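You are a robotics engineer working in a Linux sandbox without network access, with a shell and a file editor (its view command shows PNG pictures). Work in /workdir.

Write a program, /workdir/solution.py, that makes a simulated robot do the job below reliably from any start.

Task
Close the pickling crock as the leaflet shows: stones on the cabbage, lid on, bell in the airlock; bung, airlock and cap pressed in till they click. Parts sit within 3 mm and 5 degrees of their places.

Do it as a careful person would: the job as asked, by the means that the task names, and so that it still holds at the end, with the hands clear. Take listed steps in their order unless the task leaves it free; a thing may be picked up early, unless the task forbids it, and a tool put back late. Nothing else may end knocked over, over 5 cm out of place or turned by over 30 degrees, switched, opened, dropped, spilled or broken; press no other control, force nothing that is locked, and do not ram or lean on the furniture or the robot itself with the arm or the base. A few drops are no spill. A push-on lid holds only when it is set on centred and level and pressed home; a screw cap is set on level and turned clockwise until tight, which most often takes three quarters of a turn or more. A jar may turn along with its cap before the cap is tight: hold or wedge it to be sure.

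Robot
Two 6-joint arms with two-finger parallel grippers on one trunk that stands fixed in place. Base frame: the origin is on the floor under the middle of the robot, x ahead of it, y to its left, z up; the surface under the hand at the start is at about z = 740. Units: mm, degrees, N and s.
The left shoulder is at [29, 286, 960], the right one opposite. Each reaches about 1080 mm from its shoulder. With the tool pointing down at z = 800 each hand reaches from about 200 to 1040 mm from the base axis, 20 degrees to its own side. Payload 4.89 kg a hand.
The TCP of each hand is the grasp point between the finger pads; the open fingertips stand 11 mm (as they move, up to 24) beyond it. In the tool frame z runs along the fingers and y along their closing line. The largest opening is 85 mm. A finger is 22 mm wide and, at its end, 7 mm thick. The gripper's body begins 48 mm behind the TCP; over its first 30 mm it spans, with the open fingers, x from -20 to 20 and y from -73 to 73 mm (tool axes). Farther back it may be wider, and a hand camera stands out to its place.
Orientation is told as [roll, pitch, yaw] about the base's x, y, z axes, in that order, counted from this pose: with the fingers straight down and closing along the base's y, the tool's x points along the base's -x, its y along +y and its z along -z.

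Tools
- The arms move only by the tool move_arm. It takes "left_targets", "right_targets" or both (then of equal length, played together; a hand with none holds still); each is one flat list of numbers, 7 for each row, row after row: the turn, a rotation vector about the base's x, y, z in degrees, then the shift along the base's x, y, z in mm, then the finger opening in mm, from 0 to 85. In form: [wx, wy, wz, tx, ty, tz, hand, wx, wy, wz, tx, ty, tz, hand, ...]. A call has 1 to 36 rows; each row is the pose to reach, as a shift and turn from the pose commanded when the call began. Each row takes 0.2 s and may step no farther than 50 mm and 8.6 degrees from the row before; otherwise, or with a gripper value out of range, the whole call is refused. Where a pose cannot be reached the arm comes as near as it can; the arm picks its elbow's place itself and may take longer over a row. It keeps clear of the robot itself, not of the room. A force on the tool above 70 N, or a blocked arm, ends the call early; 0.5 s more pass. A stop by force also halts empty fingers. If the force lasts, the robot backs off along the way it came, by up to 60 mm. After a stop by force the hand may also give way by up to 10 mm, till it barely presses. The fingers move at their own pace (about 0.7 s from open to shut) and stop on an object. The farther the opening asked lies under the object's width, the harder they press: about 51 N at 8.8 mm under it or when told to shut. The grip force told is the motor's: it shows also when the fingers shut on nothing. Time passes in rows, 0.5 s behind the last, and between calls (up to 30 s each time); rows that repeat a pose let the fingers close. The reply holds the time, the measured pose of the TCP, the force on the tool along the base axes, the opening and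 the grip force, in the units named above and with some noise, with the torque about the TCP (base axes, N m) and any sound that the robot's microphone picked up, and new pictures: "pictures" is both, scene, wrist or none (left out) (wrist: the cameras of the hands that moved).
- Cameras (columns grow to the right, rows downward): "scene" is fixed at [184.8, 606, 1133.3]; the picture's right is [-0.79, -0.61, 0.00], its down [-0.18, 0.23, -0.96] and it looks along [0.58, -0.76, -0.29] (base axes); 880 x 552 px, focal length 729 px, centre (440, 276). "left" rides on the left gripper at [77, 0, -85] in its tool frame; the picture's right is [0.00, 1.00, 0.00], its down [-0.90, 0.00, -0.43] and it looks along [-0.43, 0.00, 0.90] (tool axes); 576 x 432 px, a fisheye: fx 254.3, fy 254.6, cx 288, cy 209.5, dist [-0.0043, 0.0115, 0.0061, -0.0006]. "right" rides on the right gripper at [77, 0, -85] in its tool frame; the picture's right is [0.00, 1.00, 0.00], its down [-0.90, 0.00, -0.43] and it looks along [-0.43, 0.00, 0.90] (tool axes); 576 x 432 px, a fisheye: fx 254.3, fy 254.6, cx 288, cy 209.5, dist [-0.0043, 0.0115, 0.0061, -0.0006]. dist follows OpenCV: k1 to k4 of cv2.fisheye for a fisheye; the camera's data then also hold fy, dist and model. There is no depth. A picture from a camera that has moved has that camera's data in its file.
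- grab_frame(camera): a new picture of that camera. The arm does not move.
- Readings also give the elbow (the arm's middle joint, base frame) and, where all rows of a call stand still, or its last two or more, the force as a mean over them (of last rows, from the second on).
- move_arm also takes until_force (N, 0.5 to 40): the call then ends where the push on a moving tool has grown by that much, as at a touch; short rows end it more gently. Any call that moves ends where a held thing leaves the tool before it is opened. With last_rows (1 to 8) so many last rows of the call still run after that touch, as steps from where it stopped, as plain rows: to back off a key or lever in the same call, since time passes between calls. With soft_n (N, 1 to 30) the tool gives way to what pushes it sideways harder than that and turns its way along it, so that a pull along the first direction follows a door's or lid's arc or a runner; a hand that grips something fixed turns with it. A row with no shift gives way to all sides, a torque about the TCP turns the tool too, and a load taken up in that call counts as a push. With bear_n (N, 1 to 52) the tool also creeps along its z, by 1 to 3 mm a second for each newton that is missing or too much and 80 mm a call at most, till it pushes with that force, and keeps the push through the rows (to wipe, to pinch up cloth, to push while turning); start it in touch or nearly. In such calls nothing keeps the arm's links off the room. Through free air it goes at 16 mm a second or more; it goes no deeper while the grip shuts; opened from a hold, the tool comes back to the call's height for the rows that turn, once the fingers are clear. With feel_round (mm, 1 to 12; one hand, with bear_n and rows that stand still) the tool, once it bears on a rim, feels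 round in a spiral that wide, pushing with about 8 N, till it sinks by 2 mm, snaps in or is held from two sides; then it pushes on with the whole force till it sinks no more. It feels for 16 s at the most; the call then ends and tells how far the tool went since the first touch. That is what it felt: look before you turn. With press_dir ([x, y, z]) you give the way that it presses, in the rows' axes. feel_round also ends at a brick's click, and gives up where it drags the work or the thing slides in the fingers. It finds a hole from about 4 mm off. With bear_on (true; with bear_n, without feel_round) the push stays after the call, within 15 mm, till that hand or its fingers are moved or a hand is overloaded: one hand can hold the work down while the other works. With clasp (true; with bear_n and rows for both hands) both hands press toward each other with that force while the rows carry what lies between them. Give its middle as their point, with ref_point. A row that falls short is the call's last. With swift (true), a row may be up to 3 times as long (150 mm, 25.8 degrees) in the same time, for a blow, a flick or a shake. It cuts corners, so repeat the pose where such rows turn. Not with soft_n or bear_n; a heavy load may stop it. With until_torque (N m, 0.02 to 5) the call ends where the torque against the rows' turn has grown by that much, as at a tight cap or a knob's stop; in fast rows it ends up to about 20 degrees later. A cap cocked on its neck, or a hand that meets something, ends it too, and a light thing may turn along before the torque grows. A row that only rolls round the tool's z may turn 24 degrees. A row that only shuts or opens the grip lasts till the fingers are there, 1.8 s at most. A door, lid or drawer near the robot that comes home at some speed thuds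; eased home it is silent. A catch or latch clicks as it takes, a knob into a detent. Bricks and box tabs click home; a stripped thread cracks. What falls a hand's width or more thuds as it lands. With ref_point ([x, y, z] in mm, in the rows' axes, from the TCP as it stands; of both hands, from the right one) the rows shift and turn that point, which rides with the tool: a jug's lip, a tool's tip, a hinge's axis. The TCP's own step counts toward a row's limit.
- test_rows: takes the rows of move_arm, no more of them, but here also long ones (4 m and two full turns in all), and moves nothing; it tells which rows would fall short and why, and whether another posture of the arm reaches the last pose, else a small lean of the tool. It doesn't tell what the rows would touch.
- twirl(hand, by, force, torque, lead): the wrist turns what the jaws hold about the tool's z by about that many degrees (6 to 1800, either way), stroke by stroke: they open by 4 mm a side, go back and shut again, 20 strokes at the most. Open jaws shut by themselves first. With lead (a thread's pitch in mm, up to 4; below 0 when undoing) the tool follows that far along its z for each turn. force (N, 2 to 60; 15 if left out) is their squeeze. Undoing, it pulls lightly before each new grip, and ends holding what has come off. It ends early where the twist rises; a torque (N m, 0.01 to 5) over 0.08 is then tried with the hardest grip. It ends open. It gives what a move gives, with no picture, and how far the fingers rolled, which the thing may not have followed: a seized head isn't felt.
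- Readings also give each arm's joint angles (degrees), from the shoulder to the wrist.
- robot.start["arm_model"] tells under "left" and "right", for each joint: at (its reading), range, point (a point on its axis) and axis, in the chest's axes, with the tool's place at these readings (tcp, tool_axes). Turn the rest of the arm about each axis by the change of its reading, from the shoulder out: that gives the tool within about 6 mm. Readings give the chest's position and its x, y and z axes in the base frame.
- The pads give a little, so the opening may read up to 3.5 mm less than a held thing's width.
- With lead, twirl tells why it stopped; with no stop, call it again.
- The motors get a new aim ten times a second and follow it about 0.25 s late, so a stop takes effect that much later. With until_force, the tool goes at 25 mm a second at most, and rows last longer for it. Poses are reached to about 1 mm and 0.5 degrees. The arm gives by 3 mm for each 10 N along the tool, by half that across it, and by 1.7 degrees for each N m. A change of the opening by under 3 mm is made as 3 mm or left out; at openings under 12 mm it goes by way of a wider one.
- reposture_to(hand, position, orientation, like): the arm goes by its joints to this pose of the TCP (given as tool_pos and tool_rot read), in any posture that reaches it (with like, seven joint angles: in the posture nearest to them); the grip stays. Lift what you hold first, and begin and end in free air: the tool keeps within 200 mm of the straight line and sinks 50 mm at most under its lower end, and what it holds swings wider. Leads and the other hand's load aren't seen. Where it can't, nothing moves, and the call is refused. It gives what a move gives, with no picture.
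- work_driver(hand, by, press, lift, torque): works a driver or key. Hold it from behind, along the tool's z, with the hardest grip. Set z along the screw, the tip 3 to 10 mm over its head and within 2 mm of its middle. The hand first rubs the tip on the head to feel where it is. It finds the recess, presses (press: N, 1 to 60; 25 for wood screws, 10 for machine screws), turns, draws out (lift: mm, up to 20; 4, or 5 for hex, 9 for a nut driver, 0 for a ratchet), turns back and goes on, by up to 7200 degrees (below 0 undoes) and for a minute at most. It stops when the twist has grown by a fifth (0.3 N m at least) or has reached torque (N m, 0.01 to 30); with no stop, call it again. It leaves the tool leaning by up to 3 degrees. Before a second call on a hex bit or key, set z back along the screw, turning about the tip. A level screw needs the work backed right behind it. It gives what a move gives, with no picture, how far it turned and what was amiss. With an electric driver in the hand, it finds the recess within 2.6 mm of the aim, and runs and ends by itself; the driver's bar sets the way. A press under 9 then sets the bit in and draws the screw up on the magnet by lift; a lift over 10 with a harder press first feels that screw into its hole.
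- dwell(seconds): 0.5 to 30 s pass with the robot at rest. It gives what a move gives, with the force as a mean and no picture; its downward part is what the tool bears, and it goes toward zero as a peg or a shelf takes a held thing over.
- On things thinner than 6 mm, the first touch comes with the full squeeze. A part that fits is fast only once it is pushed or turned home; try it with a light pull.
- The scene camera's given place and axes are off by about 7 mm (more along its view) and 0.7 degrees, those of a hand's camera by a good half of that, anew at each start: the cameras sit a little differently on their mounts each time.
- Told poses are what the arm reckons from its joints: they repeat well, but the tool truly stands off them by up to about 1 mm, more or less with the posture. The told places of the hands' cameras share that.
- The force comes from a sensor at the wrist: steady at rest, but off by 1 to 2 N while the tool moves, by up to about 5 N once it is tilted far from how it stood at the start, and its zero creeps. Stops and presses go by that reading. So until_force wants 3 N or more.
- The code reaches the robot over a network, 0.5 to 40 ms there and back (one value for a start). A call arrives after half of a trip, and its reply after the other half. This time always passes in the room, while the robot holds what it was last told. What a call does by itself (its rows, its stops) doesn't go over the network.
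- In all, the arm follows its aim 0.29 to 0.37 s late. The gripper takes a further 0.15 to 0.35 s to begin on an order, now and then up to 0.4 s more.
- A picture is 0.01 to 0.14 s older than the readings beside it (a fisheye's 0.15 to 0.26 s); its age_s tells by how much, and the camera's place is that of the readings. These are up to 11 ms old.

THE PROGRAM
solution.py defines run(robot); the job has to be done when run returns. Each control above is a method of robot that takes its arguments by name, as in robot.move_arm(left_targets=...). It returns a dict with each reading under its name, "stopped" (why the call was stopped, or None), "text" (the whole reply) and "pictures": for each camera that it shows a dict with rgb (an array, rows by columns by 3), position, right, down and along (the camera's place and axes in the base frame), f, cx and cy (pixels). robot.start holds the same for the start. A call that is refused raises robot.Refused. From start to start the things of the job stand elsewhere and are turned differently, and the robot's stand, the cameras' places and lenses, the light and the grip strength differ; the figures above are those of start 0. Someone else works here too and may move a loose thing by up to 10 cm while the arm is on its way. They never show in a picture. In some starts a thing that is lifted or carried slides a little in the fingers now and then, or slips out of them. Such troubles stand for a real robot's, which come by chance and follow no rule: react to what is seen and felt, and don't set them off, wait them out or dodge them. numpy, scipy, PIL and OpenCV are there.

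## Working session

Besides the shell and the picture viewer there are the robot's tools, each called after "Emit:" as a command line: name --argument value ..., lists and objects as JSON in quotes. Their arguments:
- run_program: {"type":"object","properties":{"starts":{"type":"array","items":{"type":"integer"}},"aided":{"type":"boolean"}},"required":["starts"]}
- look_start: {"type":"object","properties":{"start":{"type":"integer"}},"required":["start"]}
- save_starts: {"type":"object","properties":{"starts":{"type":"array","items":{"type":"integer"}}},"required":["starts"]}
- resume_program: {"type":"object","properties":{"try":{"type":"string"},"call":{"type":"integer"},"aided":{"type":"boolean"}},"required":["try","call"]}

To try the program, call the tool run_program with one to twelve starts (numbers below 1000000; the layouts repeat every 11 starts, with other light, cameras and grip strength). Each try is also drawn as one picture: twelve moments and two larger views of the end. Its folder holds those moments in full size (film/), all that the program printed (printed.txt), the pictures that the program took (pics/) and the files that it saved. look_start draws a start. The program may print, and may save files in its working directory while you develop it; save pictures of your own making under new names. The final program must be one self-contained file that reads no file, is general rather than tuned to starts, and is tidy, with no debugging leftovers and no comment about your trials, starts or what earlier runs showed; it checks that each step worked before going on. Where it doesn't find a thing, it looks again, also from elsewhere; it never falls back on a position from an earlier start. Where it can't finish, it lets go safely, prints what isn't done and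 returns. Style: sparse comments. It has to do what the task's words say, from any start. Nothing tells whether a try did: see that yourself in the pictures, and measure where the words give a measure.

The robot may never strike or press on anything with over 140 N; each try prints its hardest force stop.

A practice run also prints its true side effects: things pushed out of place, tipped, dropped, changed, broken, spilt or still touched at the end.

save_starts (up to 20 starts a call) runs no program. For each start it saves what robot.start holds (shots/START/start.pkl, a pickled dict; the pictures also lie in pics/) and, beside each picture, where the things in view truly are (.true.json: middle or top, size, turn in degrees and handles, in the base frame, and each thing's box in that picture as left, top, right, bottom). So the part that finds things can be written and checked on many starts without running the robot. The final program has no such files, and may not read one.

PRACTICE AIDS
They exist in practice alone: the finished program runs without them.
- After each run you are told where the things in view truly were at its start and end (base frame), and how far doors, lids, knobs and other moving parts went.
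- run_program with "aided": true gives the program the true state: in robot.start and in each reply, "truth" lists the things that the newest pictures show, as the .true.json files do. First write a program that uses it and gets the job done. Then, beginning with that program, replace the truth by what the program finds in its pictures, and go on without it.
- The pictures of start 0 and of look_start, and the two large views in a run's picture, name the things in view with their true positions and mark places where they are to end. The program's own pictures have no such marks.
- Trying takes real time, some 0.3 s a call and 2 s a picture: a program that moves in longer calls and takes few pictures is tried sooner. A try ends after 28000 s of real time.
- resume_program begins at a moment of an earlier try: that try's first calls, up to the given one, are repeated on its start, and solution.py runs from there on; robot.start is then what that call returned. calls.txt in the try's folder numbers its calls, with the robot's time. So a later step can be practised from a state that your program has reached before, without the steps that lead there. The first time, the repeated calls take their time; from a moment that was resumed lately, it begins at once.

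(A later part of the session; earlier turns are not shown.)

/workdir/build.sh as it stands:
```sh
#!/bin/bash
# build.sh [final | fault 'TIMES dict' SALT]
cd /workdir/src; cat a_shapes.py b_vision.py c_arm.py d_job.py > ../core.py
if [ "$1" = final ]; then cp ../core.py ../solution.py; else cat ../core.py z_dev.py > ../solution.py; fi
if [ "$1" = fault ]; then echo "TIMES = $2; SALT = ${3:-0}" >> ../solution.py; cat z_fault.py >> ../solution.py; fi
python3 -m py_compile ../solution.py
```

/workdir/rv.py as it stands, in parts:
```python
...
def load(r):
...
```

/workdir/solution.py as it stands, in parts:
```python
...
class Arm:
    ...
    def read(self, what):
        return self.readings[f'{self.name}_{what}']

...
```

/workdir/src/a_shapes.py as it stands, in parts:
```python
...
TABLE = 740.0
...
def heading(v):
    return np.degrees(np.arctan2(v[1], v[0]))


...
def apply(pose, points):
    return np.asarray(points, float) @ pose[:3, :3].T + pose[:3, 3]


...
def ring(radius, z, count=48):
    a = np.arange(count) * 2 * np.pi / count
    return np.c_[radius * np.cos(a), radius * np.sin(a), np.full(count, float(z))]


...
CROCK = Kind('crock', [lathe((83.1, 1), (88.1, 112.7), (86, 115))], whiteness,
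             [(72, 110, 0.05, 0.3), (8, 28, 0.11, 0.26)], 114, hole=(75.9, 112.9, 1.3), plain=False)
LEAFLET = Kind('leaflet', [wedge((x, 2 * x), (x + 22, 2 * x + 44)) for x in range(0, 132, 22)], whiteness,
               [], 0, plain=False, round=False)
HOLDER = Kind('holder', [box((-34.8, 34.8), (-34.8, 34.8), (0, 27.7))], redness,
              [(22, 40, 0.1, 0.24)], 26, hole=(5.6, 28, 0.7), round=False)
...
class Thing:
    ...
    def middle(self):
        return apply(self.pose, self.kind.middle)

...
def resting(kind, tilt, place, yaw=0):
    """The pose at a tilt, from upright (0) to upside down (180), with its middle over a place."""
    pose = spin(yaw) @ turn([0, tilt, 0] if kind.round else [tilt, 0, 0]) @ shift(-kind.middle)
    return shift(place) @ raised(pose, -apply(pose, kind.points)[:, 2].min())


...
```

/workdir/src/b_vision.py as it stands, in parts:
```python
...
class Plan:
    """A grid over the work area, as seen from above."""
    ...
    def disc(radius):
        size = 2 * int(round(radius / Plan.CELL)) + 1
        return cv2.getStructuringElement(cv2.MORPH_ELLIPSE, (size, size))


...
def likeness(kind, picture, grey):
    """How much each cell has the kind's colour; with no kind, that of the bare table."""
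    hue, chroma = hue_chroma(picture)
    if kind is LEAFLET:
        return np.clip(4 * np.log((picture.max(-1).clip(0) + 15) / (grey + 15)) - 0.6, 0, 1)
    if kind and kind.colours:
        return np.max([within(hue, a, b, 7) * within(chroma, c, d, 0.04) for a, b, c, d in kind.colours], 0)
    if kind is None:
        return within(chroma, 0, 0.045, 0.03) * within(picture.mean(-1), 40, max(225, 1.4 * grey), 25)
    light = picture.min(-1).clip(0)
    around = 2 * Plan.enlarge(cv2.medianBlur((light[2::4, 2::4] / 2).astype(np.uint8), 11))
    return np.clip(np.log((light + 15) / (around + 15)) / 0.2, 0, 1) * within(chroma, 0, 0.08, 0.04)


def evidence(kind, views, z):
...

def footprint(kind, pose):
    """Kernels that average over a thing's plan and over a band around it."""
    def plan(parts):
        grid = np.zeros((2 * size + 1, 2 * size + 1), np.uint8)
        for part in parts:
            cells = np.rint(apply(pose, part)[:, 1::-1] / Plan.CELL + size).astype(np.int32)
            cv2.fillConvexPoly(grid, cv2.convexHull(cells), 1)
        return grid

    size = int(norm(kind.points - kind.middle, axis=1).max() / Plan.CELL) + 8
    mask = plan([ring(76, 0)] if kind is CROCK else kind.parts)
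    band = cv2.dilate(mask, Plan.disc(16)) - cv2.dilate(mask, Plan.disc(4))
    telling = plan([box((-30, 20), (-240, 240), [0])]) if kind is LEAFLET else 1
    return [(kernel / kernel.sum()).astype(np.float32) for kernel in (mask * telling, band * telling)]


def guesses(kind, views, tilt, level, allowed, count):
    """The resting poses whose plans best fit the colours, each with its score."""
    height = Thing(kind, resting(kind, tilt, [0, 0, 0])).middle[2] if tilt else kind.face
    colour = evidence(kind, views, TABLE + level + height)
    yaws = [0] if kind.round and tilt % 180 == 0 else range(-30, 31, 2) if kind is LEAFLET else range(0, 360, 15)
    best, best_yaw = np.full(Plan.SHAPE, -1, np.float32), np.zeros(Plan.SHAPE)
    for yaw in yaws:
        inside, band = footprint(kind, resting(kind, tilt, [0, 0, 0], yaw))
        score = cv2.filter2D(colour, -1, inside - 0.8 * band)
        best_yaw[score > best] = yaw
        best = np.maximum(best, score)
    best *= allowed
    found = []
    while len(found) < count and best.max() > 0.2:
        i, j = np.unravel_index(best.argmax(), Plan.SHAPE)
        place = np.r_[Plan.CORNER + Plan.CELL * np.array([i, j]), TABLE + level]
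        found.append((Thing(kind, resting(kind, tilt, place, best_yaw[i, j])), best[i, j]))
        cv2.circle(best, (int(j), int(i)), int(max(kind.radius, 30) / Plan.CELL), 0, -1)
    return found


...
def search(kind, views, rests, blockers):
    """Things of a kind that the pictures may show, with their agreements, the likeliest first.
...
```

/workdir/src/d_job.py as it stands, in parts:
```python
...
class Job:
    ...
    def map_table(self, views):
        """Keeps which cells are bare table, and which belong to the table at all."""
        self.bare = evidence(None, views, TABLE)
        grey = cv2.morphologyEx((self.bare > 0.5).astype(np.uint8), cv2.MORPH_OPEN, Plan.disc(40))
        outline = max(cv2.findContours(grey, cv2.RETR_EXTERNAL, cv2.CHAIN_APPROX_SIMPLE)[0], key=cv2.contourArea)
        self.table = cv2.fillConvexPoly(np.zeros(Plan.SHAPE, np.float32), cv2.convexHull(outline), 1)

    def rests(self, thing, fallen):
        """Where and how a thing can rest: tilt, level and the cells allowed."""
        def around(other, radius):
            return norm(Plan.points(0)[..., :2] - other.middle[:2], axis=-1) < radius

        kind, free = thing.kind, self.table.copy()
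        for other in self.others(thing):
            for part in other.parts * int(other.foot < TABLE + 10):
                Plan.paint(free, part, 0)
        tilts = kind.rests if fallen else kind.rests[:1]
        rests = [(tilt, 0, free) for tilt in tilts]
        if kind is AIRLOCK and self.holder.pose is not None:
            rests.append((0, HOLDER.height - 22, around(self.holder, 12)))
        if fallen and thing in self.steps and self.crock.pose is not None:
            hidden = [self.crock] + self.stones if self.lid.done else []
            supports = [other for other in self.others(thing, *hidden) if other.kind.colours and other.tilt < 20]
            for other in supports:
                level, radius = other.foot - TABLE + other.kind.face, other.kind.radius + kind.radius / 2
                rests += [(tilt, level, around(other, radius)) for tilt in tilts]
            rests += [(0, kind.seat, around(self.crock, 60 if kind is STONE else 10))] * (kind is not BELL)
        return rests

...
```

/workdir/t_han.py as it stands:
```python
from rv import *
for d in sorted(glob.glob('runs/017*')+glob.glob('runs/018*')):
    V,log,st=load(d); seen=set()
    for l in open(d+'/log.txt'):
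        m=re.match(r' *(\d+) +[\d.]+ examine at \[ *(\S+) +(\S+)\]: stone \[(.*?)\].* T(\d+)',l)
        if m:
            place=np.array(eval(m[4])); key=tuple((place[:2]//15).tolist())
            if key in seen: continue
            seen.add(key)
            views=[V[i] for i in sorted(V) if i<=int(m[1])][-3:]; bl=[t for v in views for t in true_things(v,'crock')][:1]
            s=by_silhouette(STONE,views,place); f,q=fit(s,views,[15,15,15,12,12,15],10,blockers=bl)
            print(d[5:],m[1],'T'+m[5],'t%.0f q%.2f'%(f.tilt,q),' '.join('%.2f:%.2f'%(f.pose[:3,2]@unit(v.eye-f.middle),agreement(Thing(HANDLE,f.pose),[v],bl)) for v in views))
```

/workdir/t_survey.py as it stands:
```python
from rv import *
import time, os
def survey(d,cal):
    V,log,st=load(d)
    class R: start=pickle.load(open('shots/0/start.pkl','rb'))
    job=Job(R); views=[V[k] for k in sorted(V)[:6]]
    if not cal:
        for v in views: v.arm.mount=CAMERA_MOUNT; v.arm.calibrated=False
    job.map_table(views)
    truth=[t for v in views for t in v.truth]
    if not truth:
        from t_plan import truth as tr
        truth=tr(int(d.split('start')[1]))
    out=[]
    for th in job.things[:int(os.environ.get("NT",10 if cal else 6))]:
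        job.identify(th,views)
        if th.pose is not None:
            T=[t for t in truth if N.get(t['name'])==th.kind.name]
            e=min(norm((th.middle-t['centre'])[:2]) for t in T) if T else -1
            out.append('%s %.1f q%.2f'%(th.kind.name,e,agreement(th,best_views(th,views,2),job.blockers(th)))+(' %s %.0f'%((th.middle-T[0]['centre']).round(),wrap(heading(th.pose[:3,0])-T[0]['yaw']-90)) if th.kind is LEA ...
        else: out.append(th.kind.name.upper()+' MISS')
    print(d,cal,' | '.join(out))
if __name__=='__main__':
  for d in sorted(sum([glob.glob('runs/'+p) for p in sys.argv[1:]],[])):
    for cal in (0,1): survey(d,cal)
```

View /workdir/v/a.png

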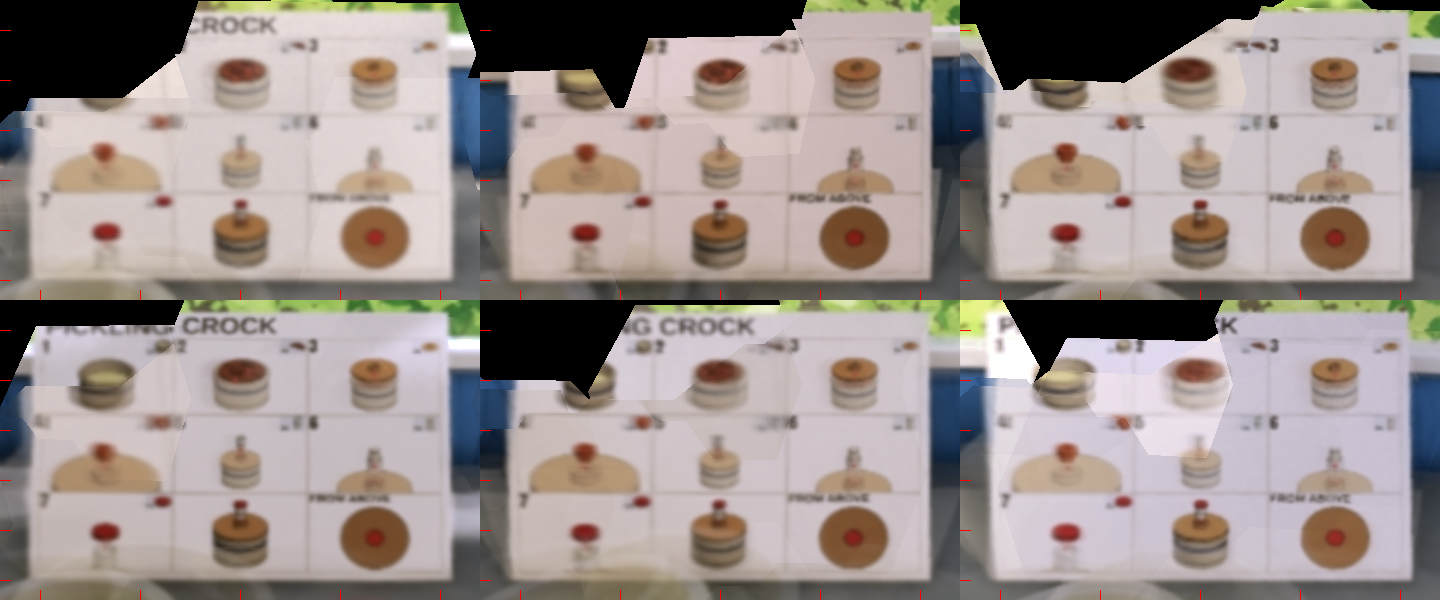

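```bash
cd /workdir && cp -r src src_v2 && python3 - <<'E'
import re
p='src/a_shapes.py'; s=open(p).read()
s=s.replace("""               [], 0, plain=False, round=False)
HOLDER""","""               [(10, 66, 0.08, 0.4)], 0, plain=False, round=False)
DRAWINGS = {45: (-135, 0), 101: (-135, 135), 209: (-135, 0)}    # the leaflet's brown spots: heights and their ys
HOLDER""")
open(p,'w').write(s)
p='src/b_vision.py'; s=open(p).read()
s=s.replace("""    if kind is LEAFLET:
        return np.clip(4 * np.log((picture.max(-1).clip(0) + 15) / (grey + 15)) - 0.6, 0, 1)
""","")
a=s.index("def footprint("); b=s.index("    best *= allowed")
s=s[:a]+'''def patches(kind, tilt):
    """Where a thing shows its colour: for each height, the shapes of the patches."""
    if kind is LEAFLET:
        return {z: [ring(18, z) + [z / 2, y, 0] for y in ys] for z, ys in DRAWINGS.items()}
    height = Thing(kind, resting(kind, tilt, [0, 0, 0])).middle[2] if tilt else kind.face
    return {height: [ring(76, 0)] if kind is CROCK else kind.parts}


def footprint(kind, shapes, pose):
    """A kernel that weighs the plan of some shapes against a band around it."""
    size = int(norm(kind.points - kind.middle, axis=1).max() / Plan.CELL) + 8
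    mask = np.zeros((2 * size + 1, 2 * size + 1), np.float32)
    for shape in shapes:
        cv2.fillConvexPoly(mask, cv2.convexHull(np.rint(apply(pose, shape)[:, 1::-1] / Plan.CELL + size).astype(int)), 1)
    inner, outer = (20, 40) if kind is LEAFLET else (4, 16)
    band = cv2.dilate(mask, Plan.disc(outer)) - cv2.dilate(mask, Plan.disc(inner))
    return mask / mask.sum() - 0.8 * band / band.sum()


def guesses(kind, views, tilt, level, allowed, count):
    """The resting poses whose plans best fit the colours, each with its score."""
    layers = [(evidence(kind, views, TABLE + level + z), shapes) for z, shapes in patches(kind, tilt).items()]
    yaws = [0] if kind.round and tilt % 180 == 0 else range(-30, 31, 3) if kind is LEAFLET else range(0, 360, 15)
    best, best_yaw = np.full(Plan.SHAPE, -1, np.float32), np.zeros(Plan.SHAPE)
    for yaw in yaws:
        pose = resting(kind, tilt, [0, 0, 0], yaw)
        score = np.mean([cv2.filter2D(colour, -1, footprint(kind, shapes, pose)) for colour, shapes in layers], 0)
        best_yaw[score > best] = yaw
        best = np.maximum(best, score)
'''+s[b:]
open(p,'w').write(s)
p='src/d_job.py'; s=open(p).read()
s=s.replace("""            hidden = [self.crock] + self.stones if self.lid.done else []
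""","""            hidden = [self.leaflet] + ([self.crock] + self.stones) * self.lid.done
""")
open(p,'w').write(s)
E
./build.sh; cat > t_leaf.py <<'E'
from rv import *
import solution as S, time
for d in sorted(sum([glob.glob('runs/'+p) for p in sys.argv[1:]],[])):
    V,log,st=load(d); views=[V[k] for k in sorted(V)[:6]]
    class R: start=pickle.load(open('shots/0/start.pkl','rb'))
    job=Job(R); job.map_table(views); t=time.time()
    g=guesses(LEAFLET,views,0,0,job.table,3); t=time.time()-t
    f=search(LEAFLET,views,job.rests(job.leaflet,False),[])
    old=re.findall(r'identify leaflet \[(\S+), (\S+),',open(d+'/log.txt').read())[-1:]
    print(d[5:],'%.1fs'%t,old,[(t.middle[:2].round().tolist(),round(heading(t.pose[:3,0])),round(float(s),2)) for t,s in g],'=>',[(t.middle[:2].round().tolist(),round(float(s),2)) for t,s in f[:1]])
E
python3 t_leaf.py '034*' '031*' '024*' '027*'
```

```text
024_start35 2.2s [('1041.2', '-57.2')] [([1045.0, -63.0], 3, 0.42), ([805.0, -212.0], -9, 0.34), ([578.0, -718.0], 27, 0.34)] => [([1041.0, -58.0], 0.52)]
024_start36 2.1s [('1104.0', '-93.8')] [([1108.0, -98.0], -3, 0.55), ([612.0, 22.0], -6, 0.39), ([870.0, 230.0], -15, 0.32)] => [([1104.0, -94.0], 0.53)]
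024_start37 2.0s [('1083.3', '-307.6')] [([1085.0, -308.0], 0, 0.81), ([658.0, -480.0], 6, 0.33), ([548.0, 35.0], 30, 0.31)] => [([1083.0, -308.0], 0.57)]
024_start38 2.0s [('1020.7', '-232.4')] [([1028.0, -232.0], -9, 0.82), ([808.0, -238.0], -9, 0.36), ([835.0, 205.0], 3, 0.33)] => [([1023.0, -232.0], 0.41)]
024_start39 2.0s [('1039.2', '-176.7')] [([1045.0, -175.0], -9, 0.8), ([730.0, -250.0], 30, 0.4), ([592.0, 192.0], 0, 0.36)] => [([1039.0, -177.0], 0.58)]
024_start40 2.0s [('1104.3', '-25.9')] [([1105.0, -25.0], -6, 0.52), ([865.0, -245.0], -18, 0.32), ([795.0, 262.0], -30, 0.3)] => [([1104.0, -26.0], 0.63)]
024_start41 2.1s [('1035.6', '-97.8')] [([1038.0, -88.0], 0, 0.56), ([625.0, -148.0], -9, 0.39), ([690.0, 285.0], 6, 0.31)] => [([1035.0, -92.0], 0.47)]
024_start42 2.2s [('1037.9', '-236.0')] [([1045.0, -232.0], 3, 0.76), ([815.0, -368.0], -24, 0.4), ([678.0, -60.0], -30, 0.32)] => [([1040.0, -234.0], 0.56)]
027_start43 2.3s [('1101.1', '-44.0')] [([1102.0, -42.0], 0, 0.61), ([832.0, -255.0], -30, 0.31), ([518.0, -655.0], 12, 0.29)] => [([1101.0, -44.0], 0.61)]
027_start44 2.3s [('1042.7', '-178.5')] [([1048.0, -178.0], 0, 0.77), ([585.0, -5.0], 12, 0.33), ([592.0, -338.0], 12, 0.33)] => [([1043.0, -177.0], 0.54)]
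027_start45 2.3s [('1048.9', '-130.2')] [([1052.0, -132.0], -6, 0.74), ([738.0, -205.0], -18, 0.35), ([692.0, 278.0], 9, 0.31)] => [([1049.0, -130.0], 0.6)]
027_start46 2.4s [('1041.5', '-57.0')] [([1048.0, -60.0], 0, 0.47), ([598.0, -328.0], 3, 0.31), ([698.0, 352.0], 30, 0.3)] => [([1049.0, -58.0], 0.35)]
027_start47 2.2s [('1105.8', '-93.2')] [([1110.0, -98.0], -3, 0.52), ([610.0, 25.0], -3, 0.35), ([868.0, 232.0], -15, 0.32)] => [([1105.0, -94.0], 0.48)]
027_start48 2.3s [('1082.7', '-309.9')] [([1085.0, -310.0], 0, 0.82), ([658.0, -480.0], 6, 0.33), ([548.0, 35.0], 30, 0.3)] => [([1083.0, -310.0], 0.71)]
027_start49 2.2s [('1021.6', '-232.3')] [([1028.0, -235.0], -9, 0.76), ([805.0, -235.0], -9, 0.37), ([835.0, 210.0], 3, 0.33)] => [([1027.0, -233.0], 0.3)]
027_start50 2.2s [('1040.3', '-177.9')] [([1045.0, -178.0], -9, 0.78), ([592.0, 195.0], 0, 0.39), ([730.0, -252.0], 30, 0.33)] => [([1040.0, -178.0], 0.58)]
027_start51 2.1s [('1105.4', '-26.1')] [([1108.0, -28.0], -6, 0.69), ([870.0, -248.0], -18, 0.35), ([522.0, -658.0], 12, 0.35)] => [([1105.0, -27.0], 0.61)]
027_start52 2.1s [('1036.1', '-33.6')] [([1040.0, -88.0], 0, 0.55), ([628.0, -142.0], -12, 0.43), ([578.0, -720.0], 27, 0.34)] => [([1037.0, -91.0], 0.46)]
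027_start53 2.3s [('1039.0', '-234.3')] [([1045.0, -232.0], 3, 0.76), ([815.0, -368.0], -21, 0.39), ([678.0, -60.0], -30, 0.32)] => [([1040.0, -234.0], 0.66)]
027_start54 2.5s [('1100.5', '-43.5')] [([1100.0, -42.0], 0, 0.51), ([520.0, -658.0], 12, 0.37), ([832.0, -260.0], -30, 0.32)] => [([1100.0, -44.0], 0.63)]
031_start55 2.4s [('1041.9', '-177.3')] [([1045.0, -178.0], 0, 0.66), ([755.0, -235.0], 21, 0.32), ([825.0, 212.0], 12, 0.32)] => [([1042.0, -178.0], 0.53)]
031_start56 2.3s [('1048.9', '-129.6')] [([1052.0, -132.0], -6, 0.76), ([742.0, -208.0], -21, 0.35), ([580.0, -720.0], 27, 0.34)] => [([1049.0, -130.0], 0.61)]
031_start57 2.2s [('1040.8', '-56.4')] [([1042.0, -55.0], 3, 0.59), ([598.0, -328.0], 3, 0.31), ([698.0, 355.0], 30, 0.3)] => [([1041.0, -56.0], 0.52)]
031_start58 2.3s [('1103.7', '-93.1')] [([1110.0, -98.0], -3, 0.49), ([610.0, 28.0], -3, 0.36), ([770.0, -210.0], 30, 0.33)] => [([1104.0, -95.0], 0.55)]
031_start59 2.3s [('1083.7', '-308.6')] [([1080.0, -308.0], 3, 0.77), ([660.0, -480.0], 6, 0.34), ([548.0, 35.0], 30, 0.31)] => [([1084.0, -309.0], 0.6)]
031_start60 2.3s [('1020.1', '-235.1')] [([1028.0, -232.0], -9, 0.77), ([792.0, -240.0], -3, 0.32), ([740.0, 308.0], -9, 0.32)] => [([1023.0, -234.0], 0.63)]
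031_start61 2.3s [('1040.0', '-176.3')] [([1045.0, -178.0], -9, 0.77), ([590.0, 192.0], 0, 0.36), ([730.0, -255.0], 30, 0.33)] => [([1040.0, -177.0], 0.65)]
031_start62 2.4s [('1104.0', '-26.1')] [([1108.0, -30.0], -9, 0.58), ([862.0, -250.0], -21, 0.36), ([528.0, -655.0], 12, 0.35)] => [([1107.0, -29.0], 0.3)]
034_start125 2.3s [('1082.3', '-308.1')] [([1082.0, -308.0], 0, 0.81), ([660.0, -478.0], 6, 0.34), ([545.0, 38.0], 30, 0.31)] => [([1082.0, -308.0], 0.67)]
034_start133 2.2s [('938.7', '305.7')] [([1050.0, -128.0], -3, 0.77), ([578.0, -720.0], 27, 0.35), ([740.0, -208.0], -21, 0.35)] => [([1050.0, -128.0], 0.56)]
034_start19 2.2s [('1227.6', '-531.4')] [([1040.0, -98.0], 0, 0.61), ([625.0, -145.0], -12, 0.44), ([575.0, -720.0], 27, 0.33)] => [([1036.0, -96.0], 0.51)]
034_start60 2.2s [('1022.0', '-233.8')] [([1028.0, -232.0], -9, 0.77), ([738.0, 308.0], -9, 0.32), ([792.0, -240.0], -3, 0.32)] => [([1023.0, -235.0], 0.62)]
034_start64 2.1s [('1038.2', '-235.0')] [([1045.0, -235.0], 3, 0.68), ([812.0, -370.0], -18, 0.33), ([675.0, -62.0], -30, 0.33)] => [([1039.0, -235.0], 0.64)]
```

```bash
cd /workdir && sed -i 's/score = np.mean(\[cv2.filter2D/score = np.median([cv2.filter2D/' src/b_vision.py && ./build.sh && python3 t_leaf.py '034*' '031*' '024*' '027*'; python3 t_survey.py '034*' | grep ^runs
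```

```text
024_start35 2.2s [('1041.2', '-57.2')] [([1050.0, -62.0], 0, 0.62), ([828.0, -232.0], -21, 0.45), ([492.0, -588.0], 30, 0.4)] => [([1049.0, -59.0], 0.36)]
024_start36 2.2s [('1104.0', '-93.8')] [([1108.0, -95.0], -3, 0.7), ([882.0, -230.0], -18, 0.4), ([482.0, -638.0], 30, 0.35)] => [([1104.0, -94.0], 0.54)]
024_start37 2.2s [('1083.3', '-307.6')] [([1092.0, -310.0], 6, 0.83), ([518.0, -735.0], 30, 0.38), ([890.0, -15.0], 30, 0.35)] => [([1085.0, -309.0], 0.49)]
024_start38 2.1s [('1020.7', '-232.4')] [([1025.0, -232.0], -6, 0.83), ([788.0, -282.0], -30, 0.41), ([575.0, -785.0], 30, 0.4)] => [([1021.0, -232.0], 0.63)]
024_start39 2.1s [('1039.2', '-176.7')] [([1045.0, -175.0], -6, 0.8), ([728.0, -252.0], 30, 0.46), ([822.0, 130.0], 9, 0.39)] => [([1039.0, -176.0], 0.58)]
024_start40 2.1s [('1104.3', '-25.9')] [([1108.0, -25.0], -6, 0.77), ([870.0, -248.0], -15, 0.44), ([772.0, 425.0], 12, 0.37)] => [([1104.0, -26.0], 0.63)]
024_start41 2.2s [('1035.6', '-97.8')] [([1042.0, -90.0], 0, 0.68), ([625.0, -148.0], -9, 0.45), ([762.0, 440.0], 18, 0.38)] => [([1036.0, -93.0], 0.49)]
024_start42 2.3s [('1037.9', '-236.0')] [([1042.0, -232.0], 3, 0.79), ([825.0, -378.0], -21, 0.45), ([718.0, 325.0], 21, 0.37)] => [([1038.0, -236.0], 0.67)]
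027_start43 2.2s [('1101.1', '-44.0')] [([1102.0, -42.0], 0, 0.77), ([945.0, -322.0], -30, 0.44), ([838.0, 22.0], 27, 0.42)] => [([1101.0, -44.0], 0.61)]
027_start44 2.3s [('1042.7', '-178.5')] [([1045.0, -175.0], 0, 0.79), ([630.0, -320.0], 30, 0.42), ([600.0, -82.0], -15, 0.37)] => [([1043.0, -177.0], 0.55)]
027_start45 2.5s [('1048.9', '-130.2')] [([1048.0, -135.0], 0, 0.76), ([625.0, 80.0], -3, 0.44), ([812.0, -220.0], 3, 0.42)] => [([1049.0, -130.0], 0.62)]
027_start46 2.4s [('1041.5', '-57.0')] [([1048.0, -58.0], 0, 0.56), ([755.0, 445.0], 21, 0.38), ([855.0, 155.0], -12, 0.36)] => [([1049.0, -56.0], 0.37)]
027_start47 2.4s [('1105.8', '-93.2')] [([1112.0, -98.0], -6, 0.69), ([888.0, -238.0], -21, 0.38), ([605.0, 528.0], -30, 0.35)] => [([1111.0, -97.0], 0.31)]
027_start48 2.3s [('1082.7', '-309.9')] [([1090.0, -312.0], 6, 0.84), ([490.0, 430.0], -27, 0.36), ([658.0, -478.0], 21, 0.34)] => [([1083.0, -310.0], 0.71)]
027_start49 2.3s [('1021.6', '-232.3')] [([1028.0, -235.0], -9, 0.74), ([802.0, -262.0], -18, 0.42), ([568.0, -782.0], 30, 0.42)] => [([1027.0, -233.0], 0.3)]
027_start50 2.3s [('1040.3', '-177.9')] [([1045.0, -178.0], -9, 0.78), ([868.0, 98.0], -24, 0.42), ([485.0, -625.0], 30, 0.4)] => [([1040.0, -178.0], 0.58)]
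027_start51 2.3s [('1105.4', '-26.1')] [([1108.0, -25.0], -6, 0.78), ([872.0, -252.0], -18, 0.43), ([595.0, -512.0], -30, 0.4)] => [([1105.0, -27.0], 0.62)]
027_start52 2.2s [('1036.1', '-33.6')] [([1038.0, -88.0], 3, 0.68), ([625.0, -145.0], -6, 0.45), ([562.0, -508.0], -24, 0.4)] => [([1037.0, -89.0], 0.45)]
027_start53 2.3s [('1039.0', '-234.3')] [([1045.0, -235.0], 3, 0.78), ([822.0, -372.0], -21, 0.43), ([720.0, 325.0], 21, 0.4)] => [([1040.0, -235.0], 0.64)]
027_start54 2.3s [('1100.5', '-43.5')] [([1100.0, -38.0], 0, 0.76), ([940.0, -322.0], -30, 0.47), ([622.0, 0.0], 9, 0.43)] => [([1100.0, -43.0], 0.64)]
031_start55 2.3s [('1041.9', '-177.3')] [([1050.0, -180.0], 0, 0.74), ([808.0, -258.0], -30, 0.42), ([595.0, -322.0], 15, 0.37)] => [([1043.0, -178.0], 0.5)]
031_start56 2.3s [('1048.9', '-129.6')] [([1052.0, -128.0], -6, 0.77), ([628.0, 78.0], -3, 0.46), ([812.0, -222.0], 3, 0.43)] => [([1049.0, -130.0], 0.61)]
031_start57 2.4s [('1040.8', '-56.4')] [([1040.0, -52.0], 3, 0.62), ([855.0, 152.0], -9, 0.4), ([755.0, 445.0], 21, 0.38)] => [([1041.0, -55.0], 0.51)]
031_start58 2.3s [('1103.7', '-93.1')] [([1108.0, -92.0], -3, 0.68), ([900.0, -315.0], -18, 0.39), ([830.0, 80.0], 27, 0.35)] => [([1104.0, -94.0], 0.57)]
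031_start59 2.4s [('1083.7', '-308.6')] [([1085.0, -310.0], 9, 0.79), ([528.0, -730.0], 27, 0.41), ([488.0, 428.0], -27, 0.38)] => [([1084.0, -312.0], 0.39)]
031_start60 2.5s [('1020.1', '-235.1')] [([1030.0, -232.0], -9, 0.87), ([820.0, -342.0], -12, 0.42), ([595.0, 290.0], 30, 0.4)] => [([1024.0, -234.0], 0.55)]
031_start61 2.5s [('1040.0', '-176.3')] [([1045.0, -175.0], -9, 0.8), ([820.0, 128.0], 9, 0.41), ([825.0, -182.0], -27, 0.41)] => [([1040.0, -176.0], 0.64)]
031_start62 2.4s [('1104.0', '-26.1')] [([1102.0, -22.0], -3, 0.7), ([850.0, -198.0], -24, 0.46), ([590.0, -508.0], -27, 0.41)] => [([1103.0, -26.0], 0.56)]
034_start125 2.4s [('1082.3', '-308.1')] [([1092.0, -310.0], 6, 0.82), ([488.0, 418.0], -27, 0.41), ([618.0, -412.0], -6, 0.34)] => [([1087.0, -311.0], 0.61)]
034_start133 2.4s [('938.7', '305.7')] [([1052.0, -125.0], -6, 0.78), ([622.0, 85.0], -6, 0.42), ([758.0, 445.0], 21, 0.41)] => [([1050.0, -128.0], 0.54)]
034_start19 2.3s [('1227.6', '-531.4')] [([1038.0, -88.0], 3, 0.67), ([625.0, -145.0], -3, 0.45), ([758.0, 442.0], 21, 0.41)] => [([1036.0, -89.0], 0.46)]
034_start60 2.4s [('1022.0', '-233.8')] [([1028.0, -232.0], -9, 0.87), ([820.0, -342.0], -12, 0.42), ([592.0, 290.0], 30, 0.4)] => [([1023.0, -235.0], 0.62)]
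034_start64 2.3s [('1038.2', '-235.0')] [([1048.0, -235.0], 3, 0.82), ([718.0, 330.0], 21, 0.41), ([810.0, -380.0], -3, 0.39)] => [([1043.0, -234.0], 0.32)]
runs/034_start125 0 leaflet 19.6 q0.29 [-19.  -3.  -1.] 4 | crock 1.6 q0.36 | lid 3.5 q0.45 | stone 7.8 q0.55 | stone 8.4 q0.40 | holder 2.8 q0.72
runs/034_start125 1 leaflet 24.4 q0.53 [-24.  -4.  -1.] 4 | crock 0.5 q0.88 | lid 0.2 q0.93 | stone 0.9 q0.96 | stone 0.8 q0.91 | holder 0.7 q0.99 | bung 0.8 q0.85 | airlock 0.9 q0.83 | bell 0.8 q1.00 | cap 0.7 q0.97
runs/034_start133 0 leaflet -1.0 q0.55 | crock 4.5 q0.31 | lid 5.1 q0.45 | stone 5.0 q0.51 | STONE MISS | holder 5.6 q0.82
runs/034_start133 1 leaflet -1.0 q0.55 | crock 1.1 q0.91 | lid 0.4 q0.82 | stone 1.5 q0.78 | STONE MISS | holder 1.4 q0.99 | bung 0.6 q0.85 | airlock 2.1 q0.64 | BELL MISS | cap 0.3 q0.92
runs/034_start19 0 leaflet -1.0 q0.33 | crock 5.6 q0.94 | lid 6.7 q0.89 | stone 6.0 q0.61 | stone 6.4 q0.56 | holder 9.7 q0.84
runs/034_start19 1 leaflet -1.0 q0.46 | crock 1.5 q0.94 | lid 0.9 q0.93 | stone 1.0 q0.92 | stone 0.1 q0.79 | holder 0.8 q0.99 | bung 1.3 q0.81 | airlock 1.3 q0.70 | bell 0.9 q1.00 | cap 1.5 q0.92
runs/034_start60 0 leaflet 21.2 q0.61 [-21.   2.  -1.] 0 | crock 5.1 q0.82 | lid 6.2 q0.78 | stone 2.4 q0.77 | stone 5.1 q0.74 | holder 3.1 q0.77
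runs/034_start60 1 leaflet 24.8 q0.59 [-25.   1.  -1.] -0 | crock 2.4 q0.83 | lid 1.7 q0.81 | stone 0.2 q0.89 | stone 1.2 q0.91 | holder 0.6 q0.95 | bung 0.9 q0.64 | airlock 1.7 q0.65 | bell 1.1 q1.00 | cap 1.9 q0.98
runs/034_start64 0 leaflet 31.2 q0.64 [-31.  -3.  -1.] 0 | crock 3.7 q0.76 | lid 3.3 q0.94 | stone 3.0 q0.42 | stone 4.6 q0.71 | holder 7.6 q0.61
runs/034_start64 1 leaflet 22.9 q0.33 [-23.  -2.  -1.] -2 | crock 0.1 q0.87 | lid 0.6 q0.93 | stone 0.8 q0.88 | stone 0.7 q0.79 | holder 0.7 q0.99 | bung 0.6 q0.95 | airlock 0.8 q0.66 | bell 0.3 q1.00 | cap 0.7 q0.95
```

```bash
cd /workdir && sed -i 's/score = np.median(\[cv2.filter2D/score = np.mean([cv2.filter2D/; s|ring(18, z) + \[z / 2, y, 0\]|ring(18, z) + [z / 2 + 4, y, 0]|; s/range(-30, 31, 3)/range(-30, 31, 2)/' src/b_vision.py && ./build.sh && cat > t_leaf.py <<'E'
from rv import *
import solution as S, time
for d in sorted(sum([glob.glob('runs/'+p) for p in sys.argv[1:]],[])):
    V,log,st=load(d); views=[V[k] for k in sorted(V)[:6]]
    class R: start=pickle.load(open('shots/0/start.pkl','rb'))
    job=Job(R); job.map_table(views)
    g=guesses(LEAFLET,views,0,0,job.table,3)
    f=search(LEAFLET,views,job.rests(job.leaflet,False),[])
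    old=re.findall(r'identify leaflet \[(\S+), (\S+),',open(d+'/log.txt').read())[-1:]
    print(d[5:],old,[round(float(s),2) for t,s in g],g[0][0].middle[:2].round(),round(heading(g[0][0].pose[:3,0])),'=>',f[0][0].middle[:2].round(),round(heading(f[0][0].pose[:3,0]),1),[round(float(s),2) for t,s in f])
E
python3 t_leaf.py '034*' '031*' > /tmp/a.txt & python3 t_leaf.py '024*' '027*'; wait; cat /tmp/a.txt
```

```text
024_start35 [('1041.2', '-57.2')] [0.42, 0.35, 0.33] [1042.  -62.] 2 => [1042.  -58.] 4.5 [0.51, 0.11, 0.06]
024_start36 [('1104.0', '-93.8')] [0.55, 0.4, 0.32] [1105.  -98.] -4 => [1104.  -95.] -0.8 [0.52, 0.09, 0.04]
024_start37 [('1083.3', '-307.6')] [0.81, 0.32, 0.3] [1080. -308.] 0 => [1083. -308.] 1.4 [0.58, 0.09, 0.07]
024_start38 [('1020.7', '-232.4')] [0.82, 0.37, 0.33] [1020. -230.] -8 => [1021. -232.] -6.0 [0.63, 0.1, 0.09]
024_start39 [('1039.2', '-176.7')] [0.8, 0.4, 0.36] [1040. -175.] -8 => [1039. -177.] -6.0 [0.58, 0.08, 0.06]
024_start40 [('1104.3', '-25.9')] [0.52, 0.31, 0.3] [1098.  -22.] -4 => [1104.  -26.] -3.6 [0.64, 0.1, 0.07]
024_start41 [('1035.6', '-97.8')] [0.56, 0.39, 0.31] [1035.  -88.] 0 => [1035.  -92.] 0.9 [0.47, 0.11, 0.04]
024_start42 [('1037.9', '-236.0')] [0.76, 0.4, 0.33] [1040. -232.] 4 => [1038. -236.] 6.8 [0.69, 0.09, 0.05]
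027_start43 [('1101.1', '-44.0')] [0.6, 0.31, 0.29] [1098.  -42.] 0 => [1101.  -44.] 2.1 [0.61, 0.07, 0.06]
027_start44 [('1042.7', '-178.5')] [0.76, 0.33, 0.32] [1042. -178.] 0 => [1043. -177.] 1.9 [0.55, 0.05, 0.03]
027_start45 [('1048.9', '-130.2')] [0.74, 0.35, 0.31] [1050. -130.] -6 => [1049. -130.] -3.2 [0.61, 0.07, 0.03]
027_start46 [('1041.5', '-57.0')] [0.47, 0.31, 0.31] [1042.  -58.] 2 => [1041.  -57.] 4.6 [0.54, 0.1, 0.03]
027_start47 [('1105.8', '-93.2')] [0.52, 0.35, 0.32] [1108.  -98.] -4 => [1105.  -94.] -1.4 [0.44, 0.07, 0.06]
027_start48 [('1082.7', '-309.9')] [0.81, 0.33, 0.3] [1080. -310.] 0 => [1083. -310.] 1.5 [0.71, 0.06, 0.05]
027_start49 [('1021.6', '-232.3')] [0.76, 0.38, 0.33] [1022. -232.] -8 => [1022. -232.] -6.0 [0.64, 0.11, 0.07]
027_start50 [('1040.3', '-177.9')] [0.78, 0.4, 0.32] [1040. -178.] -8 => [1040. -178.] -6.2 [0.58, 0.1, 0.05]
027_start51 [('1105.4', '-26.1')] [0.69, 0.35, 0.35] [1102.  -28.] -6 => [1105.  -28.] -3.8 [0.61, 0.05, 0.03]
027_start52 [('1036.1', '-33.6')] [0.55, 0.43, 0.33] [1035.  -88.] 0 => [1037.  -91.] 0.8 [0.46, 0.08, 0.04]
027_start53 [('1039.0', '-234.3')] [0.76, 0.39, 0.33] [1040. -232.] 4 => [1039. -234.] 6.8 [0.68, 0.11, 0.06]
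027_start54 [('1100.5', '-43.5')] [0.51, 0.37, 0.32] [1098.  -42.] 0 => [1100.  -44.] 2.1 [0.64, 0.09, 0.06]
031_start55 [('1041.9', '-177.3')] [0.66, 0.32, 0.31] [1040. -178.] 2 => [1042. -177.] 2.2 [0.54, 0.08, 0.06]
031_start56 [('1048.9', '-129.6')] [0.76, 0.35, 0.33] [1050. -130.] -6 => [1049. -130.] -3.1 [0.61, 0.03, 0.04]
031_start57 [('1040.8', '-56.4')] [0.58, 0.31, 0.3] [1040.  -55.] 2 => [1041.  -56.] 4.6 [0.52, 0.05, 0.03]
031_start58 [('1103.7', '-93.1')] [0.49, 0.36, 0.32] [1108.  -98.] -4 => [1104.  -96.] -0.2 [0.53, 0.07, 0.05]
031_start59 [('1083.7', '-308.6')] [0.77, 0.33, 0.3] [1078. -308.] 2 => [1084. -309.] 1.8 [0.6, 0.08, 0.04]
031_start60 [('1020.1', '-235.1')] [0.78, 0.33, 0.33] [1022. -232.] -8 => [1023. -234.] -6.2 [0.62, 0.09, 0.06]
031_start61 [('1040.0', '-176.3')] [0.77, 0.37, 0.33] [1040. -175.] -8 => [1040. -176.] -6.1 [0.65, 0.1, 0.06]
031_start62 [('1104.0', '-26.1')] [0.58, 0.36, 0.35] [1100.  -30.] -6 => [1104.  -27.] -3.9 [0.59, 0.1, 0.03]
034_start125 [('1082.3', '-308.1')] [0.8, 0.33, 0.3] [1080. -308.] 0 => [1082. -308.] 1.6 [0.67, 0.09, 0.05]
034_start133 [('938.7', '305.7')] [0.76, 0.35, 0.34] [1045. -128.] -4 => [1050. -128.] -3.0 [0.54, 0.05, 0.05]
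034_start19 [('1227.6', '-531.4')] [0.61, 0.44, 0.32] [1038.  -95.] 0 => [1036.  -96.] 1.0 [0.51, 0.06, 0.04]
034_start60 [('1022.0', '-233.8')] [0.78, 0.33, 0.32] [1022. -232.] -8 => [1022. -234.] -6.5 [0.65, 0.11, 0.08]
034_start64 [('1038.2', '-235.0')] [0.68, 0.34, 0.33] [1040. -235.] 4 => [1038. -235.] 6.8 [0.67, 0.12, 0.06]
```

```bash
cd /workdir && sed -i "s/for d in sorted(glob.glob('runs\/017\*')+glob.glob('runs\/018\*')):/for d in sorted(sum([glob.glob('runs\/'+p) for p in sys.argv[1:]],[])):/" t_han.py && sed -i "s/'t%.0f q%.2f'%(f.tilt,q)/'t%.0f q%.2f foot %.0f flipped %.0f'%(f.tilt,q,f.foot-TABLE,Thing(STONE,f.pose@turn([0,180,0],[0,0,8])).foot-TABLE)/" t_han.py && (python3 t_han.py '031*' '02[0-6]*' '019*' > /tmp/a.txt & python3 t_han.py '017*' '018*'; wait; cat /tmp/a.txt)
```

```text
017_start23 49 T152 t28 q0.96 foot 1 flipped 1 0.76:0.00 0.42:0.10 0.70:0.00
017_start24 50 T0 t0 q0.86 foot 0 flipped -17 0.99:0.56 0.80:0.85 0.93:0.61
017_start24 82 T0 t13 q0.96 foot -4 flipped -15 0.95:0.63 0.70:0.15 0.84:0.49
017_start25 49 T0 t3 q0.94 foot -2 flipped -18 1.00:0.62 0.89:0.89 0.97:0.62
017_start25 78 T0 t3 q0.90 foot -1 flipped -18 0.98:0.67 0.81:0.42 0.93:0.36
017_start26 49 T0 t11 q0.73 foot -7 flipped -19 0.79:0.58 0.55:0.22 0.63:0.21
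017_start26 91 T0 t14 q0.85 foot -2 flipped -12 0.83:0.58 0.50:0.14 0.82:0.70
017_start27 50 T0 t18 q0.72 foot 65 flipped 57 0.88:0.38 0.48:0.36 0.85:0.50
017_start27 76 T0 t2 q0.95 foot -1 flipped -17 0.87:0.66 0.72:0.95 0.96:0.77
017_start27 101 T0 t27 q0.28 foot 79 flipped 79 0.96:0.19 0.55:0.25 0.78:0.11
017_start28 49 T0 t7 q0.79 foot -7 flipped -20 0.87:0.26 0.68:0.37 0.74:0.30
017_start28 83 T0 t1 q0.96 foot -0 flipped -18 0.91:0.72 0.75:0.89 0.98:0.52
017_start28 102 T0 t1 q0.91 foot -1 flipped -18 0.99:0.51 0.83:0.73 0.97:0.59
018_start29 51 T0 t1 q0.99 foot -1 flipped -18 0.99:0.44 0.87:0.84 0.98:0.50
018_start29 87 T0 t9 q0.13 foot -2 flipped -14 0.93:0.50 0.63:0.44 0.82:0.60
018_start30 50 T0 t1 q0.91 foot -1 flipped -18 0.99:0.63 0.79:0.70 0.94:0.36
018_start30 81 T0 t0 q0.86 foot 0 flipped -17 0.99:0.25 0.77:0.71 0.92:0.66
018_start31 50 T0 t7 q0.82 foot -3 flipped -16 0.88:0.65 0.78:0.27 0.85:0.32
018_start31 63 T0 t3 q0.79 foot -4 flipped -20 0.84:0.39 0.67:0.57 0.78:0.28
018_start31 97 T0 t15 q0.87 foot -2 flipped -13 0.96:0.41 0.71:0.25 0.87:0.54
018_start32 50 T152 t75 q0.32 foot 6 flipped 6 0.50:0.23 0.35:0.16 0.66:0.20
018_start32 73 T152 t30 q0.80 foot 0 flipped 1 0.91:0.00 0.95:0.00 0.82:0.00
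018_start32 95 T142 t38 q0.84 foot 0 flipped 1 0.47:0.22 0.05:0.05 0.51:0.25
018_start32 162 T142 t38 q0.95 foot 0 flipped 1 0.74:0.00 0.30:0.11 0.76:0.00
018_start32 242 T142 t38 q0.85 foot 0 flipped 1 0.61:0.03 0.11:0.02 0.50:0.26
018_start32 262 T142 t38 q0.84 foot 0 flipped 1 0.63:0.29 0.18:0.26 0.67:0.31
018_start32 296 T142 t38 q0.92 foot 0 flipped 1 0.69:0.00 0.22:0.05 0.65:0.30
018_start33 50 T0 t13 q0.90 foot -5 flipped -14 0.80:0.25 0.50:0.36 0.69:0.44
018_start33 89 T0 t2 q0.85 foot -2 flipped -18 0.99:0.09 0.86:0.34 0.98:0.89
018_start33 100 T0 t2 q0.83 foot -2 flipped -18 0.89:0.70 0.63:0.66 0.85:0.40
018_start34 50 T0 t1 q0.89 foot -1 flipped -18 0.94:0.75 0.73:0.85 0.95:0.70
018_start34 85 T0 t13 q0.95 foot -2 flipped -14 0.95:0.66 0.64:0.47 0.86:0.67
018_start34 98 T0 t2 q0.82 foot -2 flipped -18 0.90:0.63 0.86:0.69 0.99:0.52
019_start32 38 T0 t87 q0.25 foot 2 flipped 2 -0.02:0.44 0.53:0.23 0.12:0.17
020_start23 41 T0 t83 q0.17 foot -2 flipped -2 0.30:0.44 0.73:0.02 0.23:0.24
023_start32 28 T152 t46 q0.16 foot 55 flipped 56 0.10:0.30 -0.08:0.24 -0.14:0.30
023_start32 50 T142 t37 q0.21 foot -5 flipped -4 0.39:0.30 0.52:0.22 0.65:0.29
023_start32 63 T142 t60 q0.11 foot 2 flipped 3 -0.03:0.10 0.30:0.01 0.24:0.19
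023_start32 87 T0 t87 q0.27 foot 3 flipped 3 -0.01:0.42 0.54:0.27 0.16:0.20
024_start35 50 T0 t38 q0.15 foot 23 flipped 23 0.70:0.13 0.56:0.17 0.42:0.24
024_start35 81 T0 t1 q0.90 foot 0 flipped -17 1.00:0.92 0.84:0.75 0.96:0.77
024_start36 51 T0 t0 q0.91 foot 69 flipped 51 0.96:0.67 0.75:0.77 0.98:0.83
024_start36 81 T0 t3 q0.15 foot -1 flipped -15 1.00:0.21 0.89:0.42 0.97:0.28
024_start37 43 T0 t1 q0.90 foot -2 flipped -19 0.93:0.51 0.92:0.51 0.98:0.37
024_start37 67 T142 t38 q0.85 foot -2 flipped -2 0.57:0.02 0.42:0.29 0.33:0.02
024_start37 87 T142 t39 q0.91 foot -0 flipped 0 0.75:0.00 0.54:0.04 0.46:0.10
024_start38 49 T0 t14 q0.89 foot -3 flipped -14 0.89:0.77 0.60:0.41 0.84:0.72
024_start38 81 T0 t2 q0.95 foot -2 flipped -19 0.99:0.54 0.91:0.87 0.97:0.47
024_start38 94 T0 t1 q0.81 foot -2 flipped -19 0.97:0.55 0.95:0.78 0.95:0.26
024_start39 51 T0 t3 q0.86 foot -1 flipped -17 0.99:0.16 0.82:0.37 0.94:0.51
024_start39 85 T0 t1 q0.09 foot 1 flipped -16 0.98:0.37 0.84:0.37 0.98:0.46
024_start40 49 T0 t26 q0.16 foot 94 flipped 93 0.82:0.06 0.55:0.13 0.53:0.30
024_start40 80 T0 t33 q0.19 foot -0 flipped 0 0.70:0.45 0.37:0.31 0.43:0.09
024_start40 106 T0 t2 q0.13 foot -1 flipped -17 0.97:0.44 0.74:0.25 0.91:0.33
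024_start41 50 T0 t2 q0.96 foot -1 flipped -18 0.99:0.64 0.83:0.83 0.96:0.66
024_start41 82 T0 t6 q0.12 foot 1 flipped -14 1.00:0.33 0.80:0.37 0.92:0.52
024_start42 49 T0 t14 q0.90 foot -3 flipped -14 0.97:0.44 0.77:0.25 0.86:0.43
024_start42 81 T0 t2 q0.88 foot -2 flipped -19 0.92:0.24 0.81:0.88 0.88:0.66
031_start55 50 T0 t16 q0.88 foot 66 flipped 56 0.89:0.46 0.51:0.42 0.84:0.63
031_start55 73 T0 t1 q0.89 foot -2 flipped -19 1.00:0.25 0.85:0.50 0.94:0.60
031_start55 90 T0 t1 q0.93 foot -1 flipped -18 1.00:0.27 0.90:0.65 0.97:0.73
031_start56 49 T0 t1 q0.92 foot -2 flipped -19 0.93:0.71 0.75:0.88 0.95:0.77
031_start56 82 T0 t14 q0.85 foot -1 flipped -13 0.94:0.72 0.61:0.12 0.80:0.48
031_start57 50 T0 t1 q0.86 foot -0 flipped -17 0.99:0.62 0.81:0.89 0.94:0.78
031_start57 80 T0 t4 q0.92 foot 64 flipped 49 0.88:0.39 0.74:0.47 0.99:0.39
031_start58 49 T0 t1 q0.89 foot -0 flipped -17 0.99:0.63 0.83:0.80 0.94:0.34
031_start58 80 T0 t3 q0.95 foot -3 flipped -19 0.99:0.51 0.88:0.82 0.99:0.82
031_start59 50 T152 t21 q0.22 foot 7 flipped 1 0.82:0.15 0.55:0.04 0.65:0.04
031_start59 72 T152 t28 q0.97 foot 1 flipped 1 0.68:0.21 0.72:0.05 0.89:0.08
031_start59 98 T0 t0 q0.92 foot -1 flipped -19 0.99:0.56 0.83:0.78 0.97:0.68
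031_start59 128 T0 t8 q0.92 foot -2 flipped -15 0.93:0.45 0.71:0.11 0.87:0.24
031_start61 44 T0 t2 q0.87 foot -3 flipped -18 0.93:0.76 0.94:0.78 0.97:0.65
031_start61 68 T0 t15 q0.75 foot 111 flipped 102 0.89:0.49 0.45:0.48 0.64:0.39
031_start61 100 T0 t3 q0.97 foot -4 flipped -20 0.99:0.91 0.86:0.81 0.97:0.17
031_start62 49 T142 t39 q0.96 foot -1 flipped -1 0.83:0.16 0.73:0.21 0.95:0.00
031_start62 55 T142 t38 q0.93 foot -1 flipped -1 0.64:0.32 0.59:0.24 0.85:0.18
```

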